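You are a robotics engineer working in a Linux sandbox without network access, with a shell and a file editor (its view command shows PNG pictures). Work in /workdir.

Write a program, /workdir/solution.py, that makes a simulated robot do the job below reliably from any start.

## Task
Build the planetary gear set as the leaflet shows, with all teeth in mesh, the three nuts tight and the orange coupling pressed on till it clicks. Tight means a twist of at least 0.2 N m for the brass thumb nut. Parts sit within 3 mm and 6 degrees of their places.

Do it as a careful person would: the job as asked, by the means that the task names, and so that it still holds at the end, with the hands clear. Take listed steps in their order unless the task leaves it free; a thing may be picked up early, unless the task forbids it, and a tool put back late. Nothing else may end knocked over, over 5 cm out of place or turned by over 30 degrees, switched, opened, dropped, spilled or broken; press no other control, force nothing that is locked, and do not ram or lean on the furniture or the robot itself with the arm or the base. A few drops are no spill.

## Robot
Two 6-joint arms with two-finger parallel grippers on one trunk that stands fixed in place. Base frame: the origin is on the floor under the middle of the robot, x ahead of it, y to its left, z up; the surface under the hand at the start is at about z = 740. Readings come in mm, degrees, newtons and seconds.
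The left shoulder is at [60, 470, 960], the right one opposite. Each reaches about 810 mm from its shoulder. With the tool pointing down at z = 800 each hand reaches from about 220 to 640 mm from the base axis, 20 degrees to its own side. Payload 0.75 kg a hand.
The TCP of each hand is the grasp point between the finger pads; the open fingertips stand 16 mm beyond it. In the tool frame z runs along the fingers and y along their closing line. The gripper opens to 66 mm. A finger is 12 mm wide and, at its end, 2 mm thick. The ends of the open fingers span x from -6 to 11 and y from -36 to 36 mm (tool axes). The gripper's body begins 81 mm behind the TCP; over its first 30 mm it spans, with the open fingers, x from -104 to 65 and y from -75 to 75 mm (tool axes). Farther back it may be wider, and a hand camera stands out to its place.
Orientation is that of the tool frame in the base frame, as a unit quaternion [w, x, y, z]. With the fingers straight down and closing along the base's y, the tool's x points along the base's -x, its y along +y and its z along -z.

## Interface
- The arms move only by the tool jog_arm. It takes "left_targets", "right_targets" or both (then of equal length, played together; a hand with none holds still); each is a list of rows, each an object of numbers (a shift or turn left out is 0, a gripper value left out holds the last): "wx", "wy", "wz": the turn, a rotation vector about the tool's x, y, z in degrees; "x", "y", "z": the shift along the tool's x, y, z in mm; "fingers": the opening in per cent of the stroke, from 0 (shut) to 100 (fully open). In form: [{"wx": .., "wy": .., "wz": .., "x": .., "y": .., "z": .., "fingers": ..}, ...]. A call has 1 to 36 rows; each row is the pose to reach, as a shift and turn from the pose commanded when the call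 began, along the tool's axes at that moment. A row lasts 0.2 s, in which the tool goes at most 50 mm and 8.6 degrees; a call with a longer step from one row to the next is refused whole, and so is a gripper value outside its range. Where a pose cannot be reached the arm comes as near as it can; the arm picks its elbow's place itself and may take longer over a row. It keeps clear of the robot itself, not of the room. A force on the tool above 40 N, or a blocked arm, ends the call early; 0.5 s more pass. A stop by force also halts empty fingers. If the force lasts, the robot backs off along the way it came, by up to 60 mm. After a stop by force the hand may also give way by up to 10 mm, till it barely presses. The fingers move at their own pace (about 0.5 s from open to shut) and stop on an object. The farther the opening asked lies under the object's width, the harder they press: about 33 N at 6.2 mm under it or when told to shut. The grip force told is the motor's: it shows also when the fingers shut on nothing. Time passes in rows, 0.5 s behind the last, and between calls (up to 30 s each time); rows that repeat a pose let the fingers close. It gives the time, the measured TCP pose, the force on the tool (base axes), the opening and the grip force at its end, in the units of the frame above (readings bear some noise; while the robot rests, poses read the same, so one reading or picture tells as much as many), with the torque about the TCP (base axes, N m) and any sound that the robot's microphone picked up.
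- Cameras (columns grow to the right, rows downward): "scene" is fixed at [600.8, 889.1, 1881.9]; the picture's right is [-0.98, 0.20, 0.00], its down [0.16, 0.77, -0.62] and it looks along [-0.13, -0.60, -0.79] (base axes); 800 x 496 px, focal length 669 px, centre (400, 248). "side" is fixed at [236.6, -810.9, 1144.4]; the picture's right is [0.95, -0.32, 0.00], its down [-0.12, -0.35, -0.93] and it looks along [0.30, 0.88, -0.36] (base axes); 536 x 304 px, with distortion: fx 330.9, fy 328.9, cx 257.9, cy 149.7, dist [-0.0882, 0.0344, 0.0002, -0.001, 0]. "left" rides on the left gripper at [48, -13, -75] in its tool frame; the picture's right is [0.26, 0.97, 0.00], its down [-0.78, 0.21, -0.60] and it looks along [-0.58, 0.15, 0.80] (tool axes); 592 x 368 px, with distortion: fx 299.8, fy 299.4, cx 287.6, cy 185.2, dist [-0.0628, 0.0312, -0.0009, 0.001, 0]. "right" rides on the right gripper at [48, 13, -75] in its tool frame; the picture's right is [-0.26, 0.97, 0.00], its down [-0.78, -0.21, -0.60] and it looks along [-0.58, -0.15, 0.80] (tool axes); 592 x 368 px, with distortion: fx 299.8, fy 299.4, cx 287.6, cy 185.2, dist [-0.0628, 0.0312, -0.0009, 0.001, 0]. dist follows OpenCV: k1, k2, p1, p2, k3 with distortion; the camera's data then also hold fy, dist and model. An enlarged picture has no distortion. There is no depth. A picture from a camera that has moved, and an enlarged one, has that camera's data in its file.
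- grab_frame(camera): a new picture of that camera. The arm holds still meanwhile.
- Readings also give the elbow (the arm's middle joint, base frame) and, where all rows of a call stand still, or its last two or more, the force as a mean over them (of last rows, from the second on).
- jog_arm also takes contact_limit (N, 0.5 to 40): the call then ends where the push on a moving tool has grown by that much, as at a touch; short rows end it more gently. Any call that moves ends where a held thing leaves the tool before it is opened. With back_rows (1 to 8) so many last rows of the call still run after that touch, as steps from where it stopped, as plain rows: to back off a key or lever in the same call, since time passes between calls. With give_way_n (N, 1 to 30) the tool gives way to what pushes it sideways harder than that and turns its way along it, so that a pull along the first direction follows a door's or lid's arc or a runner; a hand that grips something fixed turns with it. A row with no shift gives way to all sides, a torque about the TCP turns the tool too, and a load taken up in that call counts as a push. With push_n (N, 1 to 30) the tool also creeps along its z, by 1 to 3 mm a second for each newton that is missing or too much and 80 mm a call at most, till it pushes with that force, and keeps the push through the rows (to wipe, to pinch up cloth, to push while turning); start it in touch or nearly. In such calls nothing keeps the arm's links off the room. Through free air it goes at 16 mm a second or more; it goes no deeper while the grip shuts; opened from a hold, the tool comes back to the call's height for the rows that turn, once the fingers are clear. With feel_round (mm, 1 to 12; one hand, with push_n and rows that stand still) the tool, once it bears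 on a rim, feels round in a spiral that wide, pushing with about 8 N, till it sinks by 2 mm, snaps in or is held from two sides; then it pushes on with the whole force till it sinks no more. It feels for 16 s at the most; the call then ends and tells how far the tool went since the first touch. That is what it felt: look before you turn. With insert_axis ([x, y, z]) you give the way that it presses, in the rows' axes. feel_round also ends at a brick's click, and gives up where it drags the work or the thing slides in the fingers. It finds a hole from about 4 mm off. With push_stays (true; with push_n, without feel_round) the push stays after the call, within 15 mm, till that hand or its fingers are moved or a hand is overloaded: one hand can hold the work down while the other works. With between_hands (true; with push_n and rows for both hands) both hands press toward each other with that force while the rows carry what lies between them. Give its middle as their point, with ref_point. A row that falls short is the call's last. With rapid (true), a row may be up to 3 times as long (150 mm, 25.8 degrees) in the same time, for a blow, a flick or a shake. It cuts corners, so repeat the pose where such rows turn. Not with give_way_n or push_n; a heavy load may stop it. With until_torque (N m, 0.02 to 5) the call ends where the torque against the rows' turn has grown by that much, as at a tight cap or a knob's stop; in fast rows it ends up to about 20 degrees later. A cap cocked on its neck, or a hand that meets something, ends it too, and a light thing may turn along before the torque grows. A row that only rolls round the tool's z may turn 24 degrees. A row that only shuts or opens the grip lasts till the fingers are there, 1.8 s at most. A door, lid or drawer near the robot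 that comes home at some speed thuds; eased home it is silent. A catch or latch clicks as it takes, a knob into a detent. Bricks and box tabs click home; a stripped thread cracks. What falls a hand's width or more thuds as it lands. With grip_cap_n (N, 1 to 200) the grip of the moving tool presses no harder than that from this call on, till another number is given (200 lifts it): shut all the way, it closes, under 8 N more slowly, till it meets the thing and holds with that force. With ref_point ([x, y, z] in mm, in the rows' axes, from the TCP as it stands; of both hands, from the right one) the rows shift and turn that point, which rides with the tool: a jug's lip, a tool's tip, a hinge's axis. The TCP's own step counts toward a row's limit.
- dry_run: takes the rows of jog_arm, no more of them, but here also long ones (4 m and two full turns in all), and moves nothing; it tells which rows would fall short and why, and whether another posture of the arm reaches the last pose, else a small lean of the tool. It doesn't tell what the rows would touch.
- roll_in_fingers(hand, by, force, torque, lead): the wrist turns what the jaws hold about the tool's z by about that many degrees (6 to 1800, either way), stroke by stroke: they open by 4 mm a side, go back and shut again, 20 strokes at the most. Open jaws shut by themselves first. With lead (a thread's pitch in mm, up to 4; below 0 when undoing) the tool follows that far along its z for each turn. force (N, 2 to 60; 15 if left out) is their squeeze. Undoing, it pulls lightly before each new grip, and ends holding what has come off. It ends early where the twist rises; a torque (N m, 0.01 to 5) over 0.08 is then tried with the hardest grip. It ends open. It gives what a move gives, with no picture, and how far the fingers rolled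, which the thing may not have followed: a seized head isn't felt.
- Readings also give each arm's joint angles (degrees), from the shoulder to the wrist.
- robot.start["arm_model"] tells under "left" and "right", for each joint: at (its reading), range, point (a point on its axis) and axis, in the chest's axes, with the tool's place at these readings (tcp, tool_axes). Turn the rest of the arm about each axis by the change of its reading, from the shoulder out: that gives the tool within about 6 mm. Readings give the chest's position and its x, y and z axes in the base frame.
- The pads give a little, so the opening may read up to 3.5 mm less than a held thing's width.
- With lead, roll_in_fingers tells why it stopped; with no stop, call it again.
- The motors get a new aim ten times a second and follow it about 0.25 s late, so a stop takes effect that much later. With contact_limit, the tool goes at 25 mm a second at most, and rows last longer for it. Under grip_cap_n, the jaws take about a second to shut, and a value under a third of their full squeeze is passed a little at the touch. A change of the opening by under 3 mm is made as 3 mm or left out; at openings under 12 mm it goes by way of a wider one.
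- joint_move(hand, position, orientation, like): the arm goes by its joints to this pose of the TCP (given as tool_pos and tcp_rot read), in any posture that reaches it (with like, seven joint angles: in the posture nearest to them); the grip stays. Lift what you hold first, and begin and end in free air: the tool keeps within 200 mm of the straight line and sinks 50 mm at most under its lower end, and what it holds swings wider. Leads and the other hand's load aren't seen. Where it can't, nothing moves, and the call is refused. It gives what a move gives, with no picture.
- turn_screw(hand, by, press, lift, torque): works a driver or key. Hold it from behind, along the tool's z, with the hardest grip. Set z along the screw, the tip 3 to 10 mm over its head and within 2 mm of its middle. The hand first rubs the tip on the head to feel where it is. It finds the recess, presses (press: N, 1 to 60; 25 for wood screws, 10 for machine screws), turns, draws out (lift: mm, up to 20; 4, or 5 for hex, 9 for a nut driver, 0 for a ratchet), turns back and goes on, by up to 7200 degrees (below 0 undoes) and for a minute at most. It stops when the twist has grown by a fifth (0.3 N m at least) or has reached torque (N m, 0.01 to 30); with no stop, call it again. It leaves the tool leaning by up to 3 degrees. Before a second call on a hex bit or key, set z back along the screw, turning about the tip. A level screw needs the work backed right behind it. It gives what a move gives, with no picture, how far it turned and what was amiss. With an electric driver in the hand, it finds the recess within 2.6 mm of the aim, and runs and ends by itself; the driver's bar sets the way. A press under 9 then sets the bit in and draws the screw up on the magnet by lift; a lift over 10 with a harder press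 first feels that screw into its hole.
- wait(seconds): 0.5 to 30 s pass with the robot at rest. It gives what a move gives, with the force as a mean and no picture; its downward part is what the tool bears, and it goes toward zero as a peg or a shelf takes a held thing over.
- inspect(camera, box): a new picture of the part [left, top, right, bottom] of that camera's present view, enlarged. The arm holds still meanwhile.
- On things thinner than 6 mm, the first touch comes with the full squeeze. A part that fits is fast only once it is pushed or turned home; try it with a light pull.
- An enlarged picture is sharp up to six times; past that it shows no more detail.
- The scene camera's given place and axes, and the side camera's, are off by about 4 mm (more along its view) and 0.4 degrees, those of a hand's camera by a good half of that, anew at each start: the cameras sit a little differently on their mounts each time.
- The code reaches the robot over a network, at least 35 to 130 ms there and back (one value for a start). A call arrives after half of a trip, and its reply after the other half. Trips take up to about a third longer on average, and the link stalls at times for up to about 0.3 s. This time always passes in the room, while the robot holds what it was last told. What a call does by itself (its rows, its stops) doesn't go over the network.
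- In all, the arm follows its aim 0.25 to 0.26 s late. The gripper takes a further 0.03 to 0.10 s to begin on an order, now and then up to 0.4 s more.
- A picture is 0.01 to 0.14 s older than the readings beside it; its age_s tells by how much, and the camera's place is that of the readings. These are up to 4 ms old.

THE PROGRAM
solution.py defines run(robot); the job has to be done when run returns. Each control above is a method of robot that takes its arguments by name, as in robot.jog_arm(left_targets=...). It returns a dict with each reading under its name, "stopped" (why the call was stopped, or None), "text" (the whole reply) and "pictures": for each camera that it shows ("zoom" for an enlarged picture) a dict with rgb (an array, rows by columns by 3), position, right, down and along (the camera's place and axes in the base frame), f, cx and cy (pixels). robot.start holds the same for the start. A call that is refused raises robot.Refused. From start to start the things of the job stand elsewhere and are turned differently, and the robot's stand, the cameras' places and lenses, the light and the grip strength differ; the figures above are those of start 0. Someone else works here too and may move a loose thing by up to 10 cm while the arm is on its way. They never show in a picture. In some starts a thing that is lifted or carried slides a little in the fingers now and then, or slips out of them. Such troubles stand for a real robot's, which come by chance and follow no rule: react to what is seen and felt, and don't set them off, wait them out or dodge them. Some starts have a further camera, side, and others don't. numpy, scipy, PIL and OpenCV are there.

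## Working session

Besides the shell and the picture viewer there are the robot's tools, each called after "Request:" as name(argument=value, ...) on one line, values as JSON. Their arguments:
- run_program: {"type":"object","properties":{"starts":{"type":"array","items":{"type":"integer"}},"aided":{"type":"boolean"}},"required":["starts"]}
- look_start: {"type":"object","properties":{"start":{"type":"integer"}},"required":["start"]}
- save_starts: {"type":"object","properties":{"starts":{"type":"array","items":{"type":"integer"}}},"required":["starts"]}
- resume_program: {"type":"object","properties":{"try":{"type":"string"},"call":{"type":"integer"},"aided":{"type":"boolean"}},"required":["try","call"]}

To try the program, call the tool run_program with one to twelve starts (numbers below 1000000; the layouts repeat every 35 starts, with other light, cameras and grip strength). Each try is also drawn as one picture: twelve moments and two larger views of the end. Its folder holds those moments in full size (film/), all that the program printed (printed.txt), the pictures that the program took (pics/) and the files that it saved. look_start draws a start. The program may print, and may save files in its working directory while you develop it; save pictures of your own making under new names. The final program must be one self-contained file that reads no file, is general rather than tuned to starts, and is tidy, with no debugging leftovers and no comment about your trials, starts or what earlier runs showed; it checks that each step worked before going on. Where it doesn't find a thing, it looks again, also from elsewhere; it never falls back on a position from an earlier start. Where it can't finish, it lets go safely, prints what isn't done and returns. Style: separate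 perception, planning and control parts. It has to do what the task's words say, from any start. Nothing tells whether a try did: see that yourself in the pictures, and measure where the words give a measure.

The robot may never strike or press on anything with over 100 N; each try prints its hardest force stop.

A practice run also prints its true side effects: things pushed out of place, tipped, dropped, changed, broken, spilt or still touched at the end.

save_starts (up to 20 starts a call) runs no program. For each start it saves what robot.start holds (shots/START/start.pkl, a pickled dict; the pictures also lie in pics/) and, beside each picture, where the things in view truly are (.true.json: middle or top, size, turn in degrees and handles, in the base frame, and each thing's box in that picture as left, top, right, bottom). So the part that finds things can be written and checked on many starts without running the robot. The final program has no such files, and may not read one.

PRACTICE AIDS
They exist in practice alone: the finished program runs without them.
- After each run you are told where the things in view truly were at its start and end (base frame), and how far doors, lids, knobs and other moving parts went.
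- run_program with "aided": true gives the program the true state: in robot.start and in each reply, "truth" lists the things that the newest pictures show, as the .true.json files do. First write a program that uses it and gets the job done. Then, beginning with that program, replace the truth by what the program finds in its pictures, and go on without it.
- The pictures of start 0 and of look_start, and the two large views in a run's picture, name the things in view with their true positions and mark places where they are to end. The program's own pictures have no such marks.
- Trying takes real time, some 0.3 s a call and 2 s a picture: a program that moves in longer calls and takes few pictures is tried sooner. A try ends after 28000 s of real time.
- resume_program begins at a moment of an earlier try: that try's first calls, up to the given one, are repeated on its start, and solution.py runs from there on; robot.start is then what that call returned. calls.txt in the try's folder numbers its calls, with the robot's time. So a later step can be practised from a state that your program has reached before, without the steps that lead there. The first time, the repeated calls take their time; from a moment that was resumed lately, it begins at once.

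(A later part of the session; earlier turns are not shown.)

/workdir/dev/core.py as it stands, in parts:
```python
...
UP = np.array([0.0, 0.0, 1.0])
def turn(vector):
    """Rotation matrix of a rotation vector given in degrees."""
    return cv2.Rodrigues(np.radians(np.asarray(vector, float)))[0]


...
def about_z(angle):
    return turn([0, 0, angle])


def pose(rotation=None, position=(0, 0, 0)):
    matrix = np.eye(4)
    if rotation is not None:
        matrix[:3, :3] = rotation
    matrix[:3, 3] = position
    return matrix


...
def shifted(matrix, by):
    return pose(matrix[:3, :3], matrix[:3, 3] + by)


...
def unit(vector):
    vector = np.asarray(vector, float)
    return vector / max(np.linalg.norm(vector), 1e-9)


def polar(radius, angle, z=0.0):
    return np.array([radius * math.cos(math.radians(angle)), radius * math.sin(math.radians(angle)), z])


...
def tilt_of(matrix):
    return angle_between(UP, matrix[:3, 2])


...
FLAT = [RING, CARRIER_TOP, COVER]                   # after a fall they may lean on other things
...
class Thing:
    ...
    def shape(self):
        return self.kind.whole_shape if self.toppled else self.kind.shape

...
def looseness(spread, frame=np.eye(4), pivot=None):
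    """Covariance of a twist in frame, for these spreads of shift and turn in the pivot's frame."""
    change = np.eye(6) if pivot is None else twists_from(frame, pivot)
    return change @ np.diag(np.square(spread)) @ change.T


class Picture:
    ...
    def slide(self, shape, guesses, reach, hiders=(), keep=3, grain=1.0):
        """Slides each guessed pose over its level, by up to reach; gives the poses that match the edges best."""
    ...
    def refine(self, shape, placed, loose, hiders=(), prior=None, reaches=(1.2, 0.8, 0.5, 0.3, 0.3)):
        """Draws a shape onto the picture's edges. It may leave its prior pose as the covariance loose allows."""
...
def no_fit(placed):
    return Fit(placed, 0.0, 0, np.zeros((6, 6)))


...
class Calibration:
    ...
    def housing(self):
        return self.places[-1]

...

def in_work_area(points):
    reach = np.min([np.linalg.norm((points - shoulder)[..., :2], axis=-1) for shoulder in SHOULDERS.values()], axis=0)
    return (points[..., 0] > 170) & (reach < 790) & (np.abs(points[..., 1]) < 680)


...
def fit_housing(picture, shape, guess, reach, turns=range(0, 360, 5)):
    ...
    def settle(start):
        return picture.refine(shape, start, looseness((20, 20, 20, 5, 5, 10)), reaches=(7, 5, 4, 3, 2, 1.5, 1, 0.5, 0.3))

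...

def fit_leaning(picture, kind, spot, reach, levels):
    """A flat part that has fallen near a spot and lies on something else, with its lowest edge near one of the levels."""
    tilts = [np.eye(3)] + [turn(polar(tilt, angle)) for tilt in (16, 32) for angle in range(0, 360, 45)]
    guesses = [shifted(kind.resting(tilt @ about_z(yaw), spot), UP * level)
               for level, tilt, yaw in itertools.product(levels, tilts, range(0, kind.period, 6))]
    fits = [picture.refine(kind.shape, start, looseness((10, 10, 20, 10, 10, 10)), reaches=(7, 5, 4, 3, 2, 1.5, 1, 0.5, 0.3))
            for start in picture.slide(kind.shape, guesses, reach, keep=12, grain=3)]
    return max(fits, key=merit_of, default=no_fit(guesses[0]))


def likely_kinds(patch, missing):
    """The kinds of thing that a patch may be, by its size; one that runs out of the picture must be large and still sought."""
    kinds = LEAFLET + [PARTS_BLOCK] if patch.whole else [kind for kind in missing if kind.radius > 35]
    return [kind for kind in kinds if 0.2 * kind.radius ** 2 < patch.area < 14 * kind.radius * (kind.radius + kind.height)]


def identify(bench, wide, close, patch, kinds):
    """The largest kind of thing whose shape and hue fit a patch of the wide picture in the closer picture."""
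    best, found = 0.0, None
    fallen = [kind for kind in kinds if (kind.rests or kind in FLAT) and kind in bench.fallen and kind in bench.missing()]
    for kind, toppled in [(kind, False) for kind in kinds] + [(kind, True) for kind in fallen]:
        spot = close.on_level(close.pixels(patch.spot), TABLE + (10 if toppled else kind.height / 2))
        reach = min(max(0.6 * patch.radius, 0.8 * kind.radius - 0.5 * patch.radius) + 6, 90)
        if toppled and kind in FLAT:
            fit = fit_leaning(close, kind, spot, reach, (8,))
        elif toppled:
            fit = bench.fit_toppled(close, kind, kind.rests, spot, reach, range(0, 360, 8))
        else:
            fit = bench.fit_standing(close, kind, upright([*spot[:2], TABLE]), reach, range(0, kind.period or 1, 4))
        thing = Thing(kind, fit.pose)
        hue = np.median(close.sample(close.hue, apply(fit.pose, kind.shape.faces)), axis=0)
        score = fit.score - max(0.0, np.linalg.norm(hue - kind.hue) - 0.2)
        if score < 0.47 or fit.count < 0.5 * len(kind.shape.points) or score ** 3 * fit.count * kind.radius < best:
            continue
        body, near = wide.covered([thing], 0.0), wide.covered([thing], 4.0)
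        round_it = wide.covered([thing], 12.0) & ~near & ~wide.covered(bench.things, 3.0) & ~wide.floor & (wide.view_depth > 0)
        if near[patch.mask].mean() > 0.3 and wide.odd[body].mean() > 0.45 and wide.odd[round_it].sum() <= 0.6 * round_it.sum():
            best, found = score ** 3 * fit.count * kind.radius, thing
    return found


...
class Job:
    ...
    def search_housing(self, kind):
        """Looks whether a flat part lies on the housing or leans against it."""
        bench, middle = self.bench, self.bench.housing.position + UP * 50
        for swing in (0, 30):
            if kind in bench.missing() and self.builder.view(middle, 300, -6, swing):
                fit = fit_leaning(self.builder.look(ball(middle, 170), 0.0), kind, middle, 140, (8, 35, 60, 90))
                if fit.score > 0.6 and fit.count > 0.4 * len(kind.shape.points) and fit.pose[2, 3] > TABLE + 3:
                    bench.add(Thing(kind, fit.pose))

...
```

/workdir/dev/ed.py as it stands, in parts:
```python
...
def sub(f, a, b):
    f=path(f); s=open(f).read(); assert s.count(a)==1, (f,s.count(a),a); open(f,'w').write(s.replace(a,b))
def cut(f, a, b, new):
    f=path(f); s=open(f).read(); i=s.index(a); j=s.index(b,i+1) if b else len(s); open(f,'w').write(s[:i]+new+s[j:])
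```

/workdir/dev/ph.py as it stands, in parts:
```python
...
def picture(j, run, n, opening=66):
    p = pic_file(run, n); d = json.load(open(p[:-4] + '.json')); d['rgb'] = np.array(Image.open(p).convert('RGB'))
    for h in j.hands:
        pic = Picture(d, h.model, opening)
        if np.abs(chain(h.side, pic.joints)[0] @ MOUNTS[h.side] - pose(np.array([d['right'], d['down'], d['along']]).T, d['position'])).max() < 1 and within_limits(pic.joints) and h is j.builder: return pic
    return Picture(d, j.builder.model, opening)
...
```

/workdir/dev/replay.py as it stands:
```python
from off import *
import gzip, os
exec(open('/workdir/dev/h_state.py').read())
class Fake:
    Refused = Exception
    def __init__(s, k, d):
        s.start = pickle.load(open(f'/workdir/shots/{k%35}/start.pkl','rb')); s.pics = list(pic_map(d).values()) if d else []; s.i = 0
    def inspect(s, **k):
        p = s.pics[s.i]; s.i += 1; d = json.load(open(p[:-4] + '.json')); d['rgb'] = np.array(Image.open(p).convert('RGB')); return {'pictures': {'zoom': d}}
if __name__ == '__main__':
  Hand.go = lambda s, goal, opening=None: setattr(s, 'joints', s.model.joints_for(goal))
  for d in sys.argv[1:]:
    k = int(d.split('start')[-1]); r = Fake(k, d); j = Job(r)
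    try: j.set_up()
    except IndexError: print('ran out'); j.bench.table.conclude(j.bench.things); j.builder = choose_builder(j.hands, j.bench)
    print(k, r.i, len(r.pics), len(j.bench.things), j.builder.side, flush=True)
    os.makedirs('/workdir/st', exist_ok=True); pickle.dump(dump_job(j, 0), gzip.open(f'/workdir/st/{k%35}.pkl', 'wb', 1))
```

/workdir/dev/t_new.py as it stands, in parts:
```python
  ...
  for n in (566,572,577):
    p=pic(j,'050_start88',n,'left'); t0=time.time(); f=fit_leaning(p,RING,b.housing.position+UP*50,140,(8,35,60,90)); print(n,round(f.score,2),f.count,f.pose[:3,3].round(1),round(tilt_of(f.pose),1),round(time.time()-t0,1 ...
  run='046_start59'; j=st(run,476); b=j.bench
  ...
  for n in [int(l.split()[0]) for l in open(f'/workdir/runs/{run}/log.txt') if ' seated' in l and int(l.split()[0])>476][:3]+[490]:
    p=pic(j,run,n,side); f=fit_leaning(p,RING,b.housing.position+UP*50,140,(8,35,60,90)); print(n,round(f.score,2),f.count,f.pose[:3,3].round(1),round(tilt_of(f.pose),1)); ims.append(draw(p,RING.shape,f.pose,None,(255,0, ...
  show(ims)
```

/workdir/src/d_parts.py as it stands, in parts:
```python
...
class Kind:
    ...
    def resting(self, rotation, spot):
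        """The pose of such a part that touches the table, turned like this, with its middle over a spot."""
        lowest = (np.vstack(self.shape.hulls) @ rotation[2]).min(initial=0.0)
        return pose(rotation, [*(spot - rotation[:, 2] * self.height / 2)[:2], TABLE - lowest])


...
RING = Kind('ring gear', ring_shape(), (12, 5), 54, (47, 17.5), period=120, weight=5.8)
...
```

```bash
cd /workdir; cat src/e_fit.py; cat dev/t_cp.py; cat dev/ed.py
```

```text
# ======================================================================== perception

Fit = collections.namedtuple('Fit', 'pose score count information')
Patch = collections.namedtuple('Patch', 'area spot radius mask whole')
WOOD = np.float32([0.15, -0.26])                    # a hue: the logarithms of red and of blue over green


def opened(mask, radius):
    """The mask without what is thinner than a disc."""
    disc = cv2.getStructuringElement(cv2.MORPH_ELLIPSE, (2 * radius + 1,) * 2)
    return cv2.morphologyEx(mask.astype(np.uint8), cv2.MORPH_OPEN, disc) > 0


def closed(mask, radius):
    return ~opened(~mask, radius)


def depth_in(mask):
    return cv2.distanceTransform(mask.astype(np.uint8), cv2.DIST_L2, 3)


def looseness(spread, frame=np.eye(4), pivot=None):
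    """Covariance of a twist in frame, for these spreads of shift and turn in the pivot's frame."""
    change = np.eye(6) if pivot is None else twists_from(frame, pivot)
    return change @ np.diag(np.square(spread)) @ change.T


class Picture:
    """An undistorted picture from a hand's camera, and the fitting of shapes to its edges."""

    def __init__(self, data, model, opening):
        self.rgb, self.model, self.gripper = data['rgb'], model, Gripper(opening)
        self.f, self.centre = float(data['f']), np.array([data['cx'] - 0.5, data['cy'] - 0.5])
        self.size = np.array(self.rgb.shape[1::-1])
        axes = Rotation.from_matrix(np.array([data['right'], data['down'], data['along']], float).T).as_matrix()
        self.joints = solve_joints(model.side, pose(axes, data['position']) @ inverse(MOUNTS[model.side]))
        self.camera = model.tool(self.joints) @ model.mount
        self.tone = cv2.GaussianBlur(np.log(self.rgb.astype(np.float32) + 20), (0, 0), 0.9)
        self._directions = {}

    @property
    def tool(self):
        return self.camera @ inverse(self.model.mount)

    def pixels(self, points, camera=None):
        points = apply(inverse(self.camera if camera is None else camera), points)
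        return points[..., :2] / np.maximum(points[..., 2:], 1.0) * self.f + self.centre

    def on_level(self, pixels, z):
        """The points at height z that pixels show."""
        rays = (np.asarray(pixels) - self.centre) / self.f @ self.camera[:3, :2].T + self.camera[:3, 2]
        return self.camera[:3, 3] + rays * (z - self.camera[2, 3]) / np.minimum(rays[..., 2:], -0.05)

    def scale(self, point):
        """Pixels to the millimetre at a point."""
        return self.f / max(apply(inverse(self.camera), point)[2], 20.0)

    def hull_of(self, points):
        return cv2.convexHull(np.clip(self.pixels(points), -3e4, 3e4).astype(np.int32))

    def inside(self, pixels):
        return ((pixels > 2) & (pixels < self.size - 3)).all(-1)

    def fingers(self):
        """Where the fingers cover the picture."""
        mask = np.zeros(self.rgb.shape[:2], np.uint8)
        for side in (1, -1):
            corners = (Gripper.FINGER.corners + [0, self.gripper.opening / 2, 0]) * [1, side, 1]
            cv2.fillConvexPoly(mask, self.hull_of(apply(self.tool, corners)), 1)
        return cv2.dilate(mask, np.ones((int(self.f / 40), int(self.f / 40)), np.uint8)) > 0

    def directions(self, shrink):
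        """Doubled edge direction at each pixel of the shrunk picture; its length tells how clear the edge is."""
        if shrink not in self._directions:
            tone = cv2.resize(self.tone, None, fx=1 / shrink, fy=1 / shrink, interpolation=cv2.INTER_AREA)
            self._directions[shrink] = edge_directions(tone)
        return self._directions[shrink]

    def hue(self):
        """The hue of each pixel, counted from the table's."""
        hue = self.tone[..., [0, 2]] - self.tone[..., 1:2]
        wood = (np.abs(hue - WOOD).max(2) < 0.13) & (self.tone[..., 1] > 4.3)
        return hue - (np.median(hue[wood], axis=0) if wood.mean() > 0.05 else WOOD)

    def odd(self):
        """Where the picture shows something other than bare table: another hue, or a sharp edge."""
        slope = np.mean(cv2.Sobel(self.tone, -1, 1, 0, scale=0.125) ** 2 + cv2.Sobel(self.tone, -1, 0, 1, scale=0.125) ** 2, axis=2)
        return (np.linalg.norm(self.hue, axis=2) > 0.17) | (slope > 0.055 ** 2)

    def floor(self):
        """Where the picture looks past the table's front edge."""
        bare = opened(~self.odd & ~self.fingers, 3)
        table = np.zeros(bare.shape, np.uint8)
        if bare.any():
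            cv2.fillConvexPoly(table, cv2.convexHull(np.argwhere(bare)[:, ::-1].astype(np.int32)), 1)
        return (depth_in(table) < 2.5) & (self.on_level(np.indices(self.size).T, TABLE)[..., 0] < 290)

    def view_depth(self):
        """How many pixels each pixel lies from the fingers and from the picture's border."""
        return depth_in(np.pad(~self.fingers[2:-2, 2:-2], 2))

    def sample(self, image, points, camera=None):
        pixels = np.clip(np.round(self.pixels(points, camera)), 0, self.size - 1).astype(int)
        return image[pixels[..., 1], pixels[..., 0]]

    def covered(self, things, margin):
        """Where these things, and margin round them, cover the picture."""
        mask = np.zeros(self.rgb.shape[:2], np.uint8)
        for thing in things:
            if (thing.position - self.camera[:3, 3]) @ self.camera[:3, 2] > 50:
                for hull in thing.kind.shape.hulls:
                    outline = self.hull_of(apply(thing.pose, hull))
                    cv2.fillConvexPoly(mask, outline, 1)
                    cv2.polylines(mask, [outline], True, 1, int(2 * margin * self.scale(thing.position)) + 1)
        return mask > 0

    def in_sight(self, points, hiders):
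        eye = self.camera[:3, 3]
        seen = (np.abs(self.pixels(points) - self.size / 2) < self.size).all(1) & ((points - eye) @ self.camera[:3, 2] > 10)
        for shape, placed in [(self.gripper, self.tool), *hiders]:
            back = inverse(placed)
            seen[seen] = ~shape.hides(apply(back, points[seen]), apply(back, eye))
        return seen

    def outline(self, shape, placed, hiders=()):
        """A shape's edge points (in its frame), their pixels and normals, and which of them are in sight."""
        points, tangents = shape.edges_from(apply(inverse(placed), self.camera[:3, 3]))
        spots = apply(placed, points)
        pixels = self.pixels(spots)
        along = self.pixels(spots + 0.1 * tangents @ placed[:3, :3].T) - pixels
        normals = along[:, ::-1] * [1, -1] / np.maximum(np.linalg.norm(along, axis=1), 1e-9)[:, None]
        return points, pixels, normals, self.in_sight(spots, [(shape, placed), *hiders])

    def edge_offsets(self, pixels, normals, reach):
        """Offset along each normal to the likeliest edge within reach, and how clear that edge is."""
        span = int(math.ceil(reach)) + 2
        steps = np.arange(-span, span + 0.1, 0.5, dtype=np.float32)
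        profile = 0
        for side in (-1.5, 0, 1.5):
            start = pixels + side * normals[:, ::-1] * [1, -1]
            grid = (start[:, None] + steps[None, :, None] * normals[:, None]).astype(np.float32)
            profile = profile + cv2.remap(self.tone, grid, None, cv2.INTER_LINEAR, borderMode=cv2.BORDER_REPLICATE)
        slope = np.linalg.norm(profile[:, 2:] - profile[:, :-2], axis=2) / 3
        before, here, after, steps = slope[:, :-2], slope[:, 1:-1], slope[:, 2:], steps[2:-2]
        clear = here ** 2 / (here ** 2 + 0.03 ** 2)
        merit = np.where((here >= before) & (here > after), clear * here ** 0.25 * np.exp(-(steps / reach) ** 2), 0)
        best, rows = merit.argmax(1), np.arange(len(pixels))
        before, here, after = before[rows, best], here[rows, best], after[rows, best]
        fine = 0.25 * (before - after) / np.minimum(before - 2 * here + after, -1e-9)
        return steps[best] + np.clip(fine, -0.25, 0.25), clear[rows, best] * (merit[rows, best] > 0)

    def slide(self, shape, guesses, reach, hiders=(), keep=3, grain=1.0):
        """Slides each guessed pose over its level, by up to reach; gives the poses that match the edges best."""
        scale = self.scale(guesses[0][:3, 3])
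        shrink = int(np.clip(round(0.75 * grain * scale), 1, 8))
        field, span, found = self.directions(shrink), int(reach * scale / shrink) + 1, []
        for guess in guesses:
            points, pixels, normals, seen = self.outline(shape, guess, hiders)
            if seen.sum() < 8:
                continue
            cells, normals = np.round((pixels[seen] + 0.5) / shrink - 0.5).astype(int), normals[seen]
            low, high = cells.min(0), cells.max(0) + 1
            template = np.zeros((high[1] - low[1], high[0] - low[0], 2), np.float32)
            doubled = np.stack([normals[:, 0] ** 2 - normals[:, 1] ** 2, 2 * normals[:, 0] * normals[:, 1]], 1)
            np.add.at(template, (cells[:, 1] - low[1], cells[:, 0] - low[0]), doubled)
            window = cv2.warpAffine(field, np.float32([[1, 0, span - low[0]], [0, 1, span - low[1]]]),
                                    tuple(int(v) for v in high - low + 2 * span), flags=cv2.INTER_NEAREST)
            scores = cv2.matchTemplate(window, template, cv2.TM_CCORR) / seen.sum()
            middle = apply(guess, points[seen].mean(0))
            for _ in range(keep):
                _, score, _, peak = cv2.minMaxLoc(scores)
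                cv2.circle(scores, peak, 3, -1.0, -1)
                target = self.on_level(self.pixels(middle) + (np.array(peak) - span) * shrink, middle[2])
                found.append((score, shifted(guess, target - middle)))
        return [match[1] for match in sorted(found, key=lambda match: -match[0])[:keep]]

    def refine(self, shape, placed, loose, hiders=(), prior=None, reaches=(1.2, 0.8, 0.5, 0.3, 0.3)):
        """Draws a shape onto the picture's edges. It may leave its prior pose as the covariance loose allows."""
        prior, stiffness = placed if prior is None else prior, np.linalg.inv(loose)
        scale = self.scale(apply(placed, shape.points.mean(0)))
        for reach in np.clip(np.array(reaches) * scale, 2.0, 14.0):
            points, pixels, normals, seen = self.outline(shape, placed, hiders)
            seen &= self.inside(pixels)
            if seen.sum() < 8:
                return no_fit(placed)
            offsets, clear = self.edge_offsets(pixels[seen], normals[seen], reach)
            slope = self.pixel_slope(placed, points[seen], normals[seen])
            drift, step = pose_twist(inverse(prior) @ placed), np.zeros(6)
            for width in (reach, 0.6 * reach, 0.35 * reach):
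                weights = clear / (1 + ((offsets - slope @ step) / width) ** 2) ** 2
                information = slope.T @ (slope * weights[:, None])
                step = np.linalg.solve(information + stiffness, slope.T @ (weights * offsets) - stiffness @ drift)
            placed = placed @ twist_pose(step)
        score = np.mean(clear * np.exp(-((offsets - slope @ step) / max(1.0, 0.15 * scale)) ** 2))
        return Fit(placed, float(score), int(seen.sum()), information)

    def pixel_slope(self, placed, points, normals):
        """How a twist of the shape, in its own frame, moves each edge point along its normal."""
        relative = inverse(self.camera) @ placed
        spots = apply(relative, points)
        depth = spots[:, 2:]
        pull = np.hstack([normals, -(normals * spots[:, :2]).sum(1, keepdims=True) / depth]) * self.f / depth
        pull = pull @ relative[:3, :3]
        return np.hstack([pull, np.radians(np.cross(points, pull))])

    def match_steel(self, kind, rest, spot, reach, turns, others):
        """Finds a long steel part that lies near a spot. Its outline mirrors the table, so it is told by its grey body."""
        grey = (self.hue[..., 1] > 0.08) & (depth_in(self.hue[..., 0] > -0.4) > 1.5 * self.scale(spot)) & ~self.covered(others, 1.5)
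        grey = cv2.GaussianBlur(np.where(self.view_depth > 0, grey, 0.5).astype(np.float32), (0, 0), 0.8 * self.scale(spot))
        profile = [(radius, z) for _, _, _, radius, low, high in kind.shape.solids for z in np.arange(low + 1, high, 4)]
        body = [(side * radius, z) for radius, z in profile for side in (-0.5, 0, 0.5)]
        beside = [(side * (1.2 * radius + 3), z) for radius, z in profile[::2] for side in (-1, 1)]
        across, along = np.array(body + beside + [(side, z) for side in (-2, 0, 2) for z in (-5, kind.height + 4)]).T
        weights = np.where(np.arange(len(along)) < len(body), 1 / len(body), -1 / (len(along) - len(body)))

        def best_of(angle, middle, span, step):
            placed = kind.resting(about_z(angle) @ rest, middle)
            points = apply(placed, np.outer(along, UP)) + np.outer(across, unit(np.cross(UP, placed[:3, 2])))
            shifts = np.array([(x, y, 0) for x, y in itertools.product(np.arange(-span, span + 0.1, step), repeat=2)])
            scores = self.sample(grey, points + shifts[:, None]) @ weights
            return scores.max(), angle, middle + shifts[scores.argmax()]

        _, angle, spot = max((best_of(angle, spot, reach, 2.5) for angle in turns), key=lambda match: match[0])
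        score, angle, spot = max((best_of(angle + extra, spot, 3, 0.5) for extra in range(-8, 9, 2)), key=lambda match: match[0])
        return Fit(kind.resting(about_z(angle) @ rest, spot), 2.5 * float(score) - 1.6, len(kind.shape.points), np.zeros((6, 6)))

    def turn_to_teeth(self, kind, fit, hiders):
        """Turns a gear's fit till its x axis runs along a tooth: there the tone of its hub goes on outward."""
        if not kind.teeth:
            return fit
        (radii, height), steps = RIDGES, np.arange(24)
        angles = np.arange(24 * kind.teeth) * kind.pitch / 24
        points = apply(fit.pose, [[polar(radius, angle, height) for angle in angles] for radius in radii])
        pixels = self.pixels(points)
        seen = self.in_sight(points.reshape(-1, 3), [(kind.shape, fit.pose), *hiders]).reshape(len(radii), -1)
        seen = (seen & self.inside(pixels)).all(0).reshape(-1, 24)
        tones = cv2.remap(self.tone, pixels.astype(np.float32), None, cv2.INTER_LINEAR)
        alike = np.exp(-np.square((tones[1:] - tones[0]) / 0.05).mean(2)).mean(0).reshape(-1, 24)
        alike = (alike * seen).sum(0) / np.maximum(seen.sum(0), 3)
        alike = np.exp(-np.square(wrap(steps[:, None] - steps, 24) / 1.7)) @ alike / 3
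        aside = wrap(steps - alike.argmax(), 24)
        if alike.max() - alike[np.abs(aside) > 4].max() < 0.08:
            return fit
        weights = np.maximum(alike - (alike.max() + np.median(alike)) / 2, 0) * (np.abs(aside) <= 4)
        phase = wrap(alike.argmax() + weights @ aside / weights.sum(), 24) * kind.pitch / 24
        return fit._replace(pose=fit.pose @ pose(about_z(phase)))


def no_fit(placed):
    return Fit(placed, 0.0, 0, np.zeros((6, 6)))


def merit_of(fit):
    return fit.score * fit.count / (fit.count + 10)


def edge_directions(tone):
    gx, gy = cv2.Sobel(tone, -1, 1, 0, scale=0.125), cv2.Sobel(tone, -1, 0, 1, scale=0.125)
    xx, yy, xy = (gx * gx).sum(2), (gy * gy).sum(2), (gx * gy).sum(2)
    return np.dstack([xx - yy, 2 * xy]) / (xx + yy + 0.03 ** 2)[..., None]
from ph import *
def st(run,n):
    return state(run,max(c for c in (int(f[-8:-4]) for f in glob.glob(f'/workdir/runs/{run}/ck/*')) if c<=n))
def pic(j,run,n,side):
    p = pic_file(run, n); d = json.load(open(p[:-4] + '.json')); d['rgb'] = np.array(Image.open(p).convert('RGB'))
    return Picture(d,[h for h in j.hands if h.side==side][0].model,66)
if __name__=='__main__':
  j=st('048_start18',580); t=[t for t in j.bench.things if t.kind is COUPLING][0]; j2=st('048_start14',276); t2=[t for t in j2.bench.things if t.kind is COUPLING][0]
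  P=[(pic(j,'048_start18',578,'right'),t.pose),(pic(j,'048_start18',581,'right'),t.pose),(pic(j2,'048_start14',272,'right'),t2.pose)]
  res=[]
  for z0 in (0,1,2):
   for h in (14,15,16,17):
    for r in (10,10.5,11):
      for R in (18.2,18.75):
        sh=Shape().arcs((16.75,29),(18.75,27),(R,h),count=40).post(18.75,h+1,26,count=3).arcs((r-0.5,z0),(r,h),(5.5,z0)).post(r,2,13).solid(16.75,27,29).solid(18.75,h+.3,27).solid(r,z0+.3,h)
        fs=[max((p.refine(sh,s,looseness((5,5,1.5,3,3,5),s,upright(s[:3,3])),reaches=(2,1.2,.8,.5,.3,.3)) for s in p.slide(sh,[g],8,keep=2)),key=merit_of) for p,g in P]
        res.append((round(np.mean([f.score for f in fs]),3),z0,h,r,R,[round(f.score,2) for f in fs],[round(tilt_of(f.pose)) for f in fs]))
  for x in sorted(res,key=lambda x:-x[0])[:8]: print(x)
def path(f): return '/workdir/'+f if '.' in f else f'/workdir/src/{f}.py'
def sub(f, a, b):
    f=path(f); s=open(f).read(); assert s.count(a)==1, (f,s.count(a),a); open(f,'w').write(s.replace(a,b))
def cut(f, a, b, new):
    f=path(f); s=open(f).read(); i=s.index(a); j=s.index(b,i+1) if b else len(s); open(f,'w').write(s[:i]+new+s[j:])
```

```bash
cd /workdir/dev; cat > e.py <<'EOF'
from ed import *
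cut('g_find','def fit_leaning(','def likely_kinds(','''def fit_leaning(picture, kind, housing, spot, reach, levels):
    """A flat part that has fallen near a spot and lies on something else, with its lowest edge near one of the levels."""
    def settle(start):
        fit = picture.refine(kind.shape, start, looseness((10, 10, 20, 10, 10, 10)), reaches=FAR_REACHES)
        x, y, z = fit.pose[:3, 3] - housing.position
        possible = 0 < z < 140 and (math.hypot(x, y) > 30 or z > kind.seat - 3)       # else it is the housing's own outline
        near = np.linalg.norm((fit.pose[:3, 3] - spot)[:2]) < reach + 25
        return fit if possible and near and tilt_of(fit.pose) < 45 else no_fit(start)

    tilts = [np.eye(3)] + [turn(polar(tilt, angle)) for tilt in (16, 32) for angle in range(0, 360, 45)]
    guesses = [shifted(kind.resting(tilt @ about_z(yaw), spot), UP * level)
               for level, tilt, yaw in itertools.product(levels, tilts, range(0, kind.period, 6))]
    fit = max(map(settle, picture.slide(kind.shape, guesses, reach, keep=24, grain=3) or guesses[:1]), key=merit_of)
    for _ in range(2):
        nearby = [fit.pose @ pose(turn(polar(7, angle))) for angle in range(0, 360, 60)]
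        fit = max([fit, *map(settle, nearby)], key=merit_of)
    return fit


''')
sub('g_find',"looseness((20, 20, 20, 5, 5, 10)), reaches=(7, 5, 4, 3, 2, 1.5, 1, 0.5, 0.3))","looseness((20, 20, 20, 5, 5, 10)), reaches=FAR_REACHES)")
sub('g_find',"\n\ndef in_work_area(","\n\nFAR_REACHES = (7, 5, 4, 3, 2, 1.5, 1, 0.5, 0.3)\n\n\ndef in_work_area(")
sub('g_find',"fit_leaning(close, kind, spot,","fit_leaning(close, kind, bench.housing, spot,")
sub('l_job',"0.0), kind, middle, 140,","0.0), kind, bench.housing, middle, 140,")
sub('dev/t_new.py',"f=fit_leaning(p,RING,b.housing.position+UP*50,140,(8,35,60,90)); print(n,round(f.score,2),f.count,f.pose[:3,3].round(1),round(tilt_of(f.pose),1),round(time","f=fit_leaning(p,RING,b.housing,b.housing.position+UP*50,140,(8,35,60,90)); print(n,round(f.score,2),f.count,f.pose[:3,3].round(1),round(tilt_of(f.pose),1),round(time")
sub('dev/t_new.py',"f=fit_leaning(p,RING,b.housing.position+UP*50,140,(8,35,60,90)); print(n,round(f.score,2),f.count,f.pose[:3,3].round(1),round(tilt_of(f.pose),1)); ","f=fit_leaning(p,RING,b.housing,b.housing.position+UP*50,140,(8,35,60,90)); print(n,round(f.score,2),f.count,f.pose[:3,3].round(1),round(tilt_of(f.pose),1)); ")
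EOF
python e.py; cat build.sh; ./build.sh; cat ph.py | head -40; OMP_NUM_THREADS=1 python t_new.py
```

```text
#!/bin/bash
cd /workdir; cat src/*.py > dev/core.py; cat dev/core.py dev/tools.py > dev/lib.py
if [ -n "$1" ]; then (cat dev/lib.py dev/h_common.py; for f in "$@"; do cat dev/$f; done) > solution.py; else cp dev/core.py solution.py; fi
python -m py_compile solution.py && python dev/lint.py solution.py
from replay import *
from pp import pic_file
import glob, re
def state(run, n):
    k = int(run.split('start')[-1]); j = Job(Fake(k, None)); load_job(j, pickle.load(gzip.open(f'/workdir/runs/{run}/ck/{n:04d}.pkl'))); return j
def picture(j, run, n, opening=66):
    p = pic_file(run, n); d = json.load(open(p[:-4] + '.json')); d['rgb'] = np.array(Image.open(p).convert('RGB'))
    for h in j.hands:
        pic = Picture(d, h.model, opening)
        if np.abs(chain(h.side, pic.joints)[0] @ MOUNTS[h.side] - pose(np.array([d['right'], d['down'], d['along']]).T, d['position'])).max() < 1 and within_limits(pic.joints) and h is j.builder: return pic
    return Picture(d, j.builder.model, opening)
def top_view(pic, placed, z, R, px=300):
    g = np.linspace(-R, R, px); P = np.stack([*np.meshgrid(g, -g), np.full((px, px), z)], -1)
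    return cv2.remap(pic.rgb, pic.pixels(apply(placed, P)).astype(np.float32), None, cv2.INTER_CUBIC)[:, :, ::-1].copy()
def fold(pic, placed, count, plain, radii, height, hiders=(), tol=0.05):
    angles = np.arange(24 * count) * 15 / count
    points = apply(placed, [[polar(radius, angle, height) for angle in angles] for radius in (plain, *radii)])
    pixels = pic.pixels(points)
    seen = (pic.in_sight(points.reshape(-1, 3), hiders).reshape(points.shape[:2]) & pic.inside(pixels)).all(0)
    tones = cv2.remap(pic.tone, pixels.astype(np.float32), None, cv2.INTER_LINEAR)
    alike = np.exp(-np.square((tones[1:] - tones[0]) / tol).mean(2)).mean(0)
    return (alike * seen).reshape(count, 24).sum(0) / np.maximum(seen.reshape(count, 24).sum(0), 1), seen.mean()
def peak(f):
    s = f + 0.7 * (np.roll(f, 1) + np.roll(f, -1)) + 0.3 * (np.roll(f, 2) + np.roll(f, -2)); k = s.argmax()
    w = np.maximum(s - (s.max() + np.median(s)) / 2, 0) * (np.abs(wrap(np.arange(24) - k, 24)) < 5)
    return (k + w @ wrap(np.arange(24) - k, 24) / w.sum()) / 24, (s.max() - s[np.abs(wrap(np.arange(24) - k, 24)) >= 5].max()) / 3
def after_mount(run, name):
    L = open(f'/workdir/runs/{run}/log.txt').read().split('\n'); cks = [int(f[-8:-4]) for f in glob.glob(f'/workdir/runs/{run}/ck/*')]; out = []; on = False
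    for l in L:
        if 'MOUNT' in l: on = name in l.split('(')[0]
        if on and ' seated' in l and int(l.split()[0]) in cks: out.append(int(l.split()[0]))
    return out
if __name__ == '__main__':
    ims = []
    for s in range(47, 59):
        run = f'040_start{s}'
        for n in after_mount(run, 'planet gear'):
            j = state(run, n); ps = j.bench.mounted(PLANET)
            if not ps: continue
            pic = picture(j, run, n); hid = j.bench.hiders(near=ps[0].position)
924 [238. 174. 750.] 232 True None
988 [236. 173. 750.] 390 True ('thumb nut', array([228., 173., 740.]))
566 [302.  20. 750.] 5021 False None 1.4
566 [393.  77. 750.] 3644 True ('ring gear', array([399.,  94., 753.]), 9) 2.5
566 [322. 102. 750.] 2479 False None 1.5
566 [378. 132. 750.] 395 True None 0.6
572 [318. 233. 750.] 8449 False None 1.6
572 [355.  10. 750.] 4470 False None 1.6
572 [401.  57. 750.] 3326 False ('ring gear', array([400.,  94., 753.]), 10) 1.6
566 0.9 168 [399.4  94.1 752.6] 9.7 5.3
572 0.91 166 [399.6  93.8 752.8] 9.5 4.9
577 0.68 62 [448.2 196.4 804.4] 11.9 6.7
481 0.79 58 [451.9 164.3 811.4] 12.9
485 0.48 149 [454.  166.5 804.3] 15.4
488 0.97 152 [475.6 159.2 865.3] 34.0
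490 0.66 137 [454.1 164.5 806.1] 11.8
```

View /workdir/v/t.png

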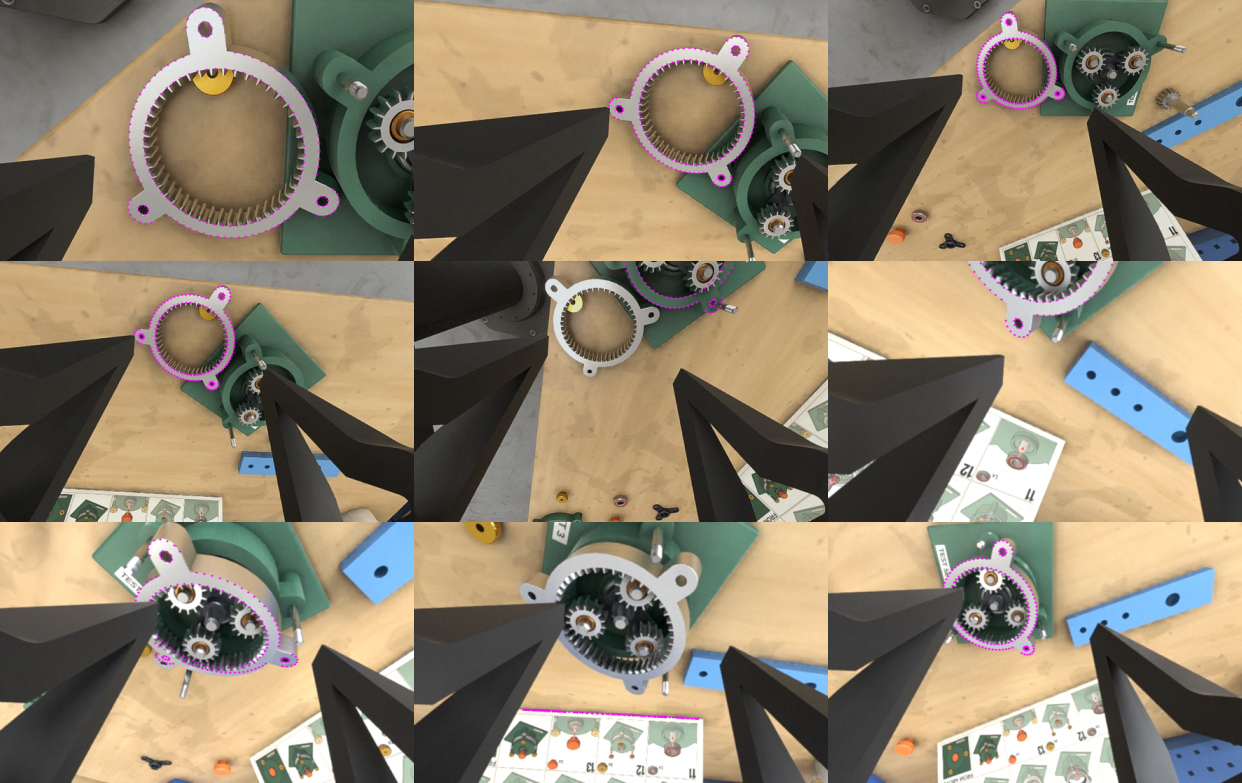

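```bash
cd /workdir/dev; cat > e.py <<'EOF'
from ed import *
sub('g_find',"""        near = np.linalg.norm((fit.pose[:3, 3] - spot)[:2]) < reach + 25
        return fit if possible and near and tilt_of(fit.pose) < 45 else no_fit(start)
""","""        near = np.linalg.norm((fit.pose[:3, 3] - spot)[:2]) < reach + 25
        facing = unit((picture.camera - fit.pose)[:3, 3]) @ fit.pose[:3, 2] > 0.35
        return fit if possible and near and facing and tilt_of(fit.pose) < 45 else no_fit(start)
""")
sub('l_job',"fit.count > 0.4 * len(kind.shape.points)","fit.count > 0.5 * len(kind.shape.points)")
EOF
python e.py; ./build.sh; OMP_NUM_THREADS=1 python t_new.py; python -c "
from core import *
print([len(k.shape.points) for k in FLAT])"; cat mk.sh; cat h_common.py | head -120
```

```text
924 [238. 174. 750.] 232 True None
988 [236. 173. 750.] 390 True ('thumb nut', array([228., 173., 740.]))
566 [302.  20. 750.] 5021 False None 1.1
566 [393.  77. 750.] 3644 True ('ring gear', array([399.,  94., 753.]), 9) 2.0
566 [322. 102. 750.] 2479 False None 1.1
566 [378. 132. 750.] 395 True None 0.4
572 [318. 233. 750.] 8449 False None 1.3
572 [355.  10. 750.] 4470 False None 1.3
572 [401.  57. 750.] 3326 False ('ring gear', array([400.,  94., 753.]), 10) 1.4
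566 0.9 168 [399.4  94.1 752.6] 9.7 5.6
572 0.91 166 [399.6  93.8 752.8] 9.5 4.9
577 0.68 62 [448.2 196.4 804.4] 11.9 5.0
481 0.79 58 [451.9 164.3 811.4] 12.9
485 0.48 149 [454.  166.5 804.3] 15.4
488 0.0 0 [464.  165.  868.6] 32.0
490 0.66 137 [454.1 164.5 806.1] 11.8
[168, 198, 224]
#!/bin/bash
# mk.sh STOP RESUME ; env LIMIT (real s), MOST (mishaps)
cd /workdir; echo "STOP, RESUME, LIMIT, MOST = ${1:-None}, ${2:-None}, ${LIMIT:-1500}, ${MOST:-4}" > dev/h_opt.py; dev/build.sh h_state.py h_opt.py h_main.py $3


import pickle, time, os
class Rec:
    def __init__(s, robot, n=0): s.r = robot; s.n = n; s.start = robot.start if 'left' in robot.start.get('pictures', {}) and 'right' in robot.start['pictures'] else pickle.load(open('/workdir/shots/0/start.pkl', 'rb')); s.Refused = robot.Refused
    def __getattr__(s, k):
        if k.startswith('__') or k == 'r': raise AttributeError(k)
        f = getattr(s.r, k)
        def g(**kw):
            s.n += 1
            return f(**kw)
        return g
```

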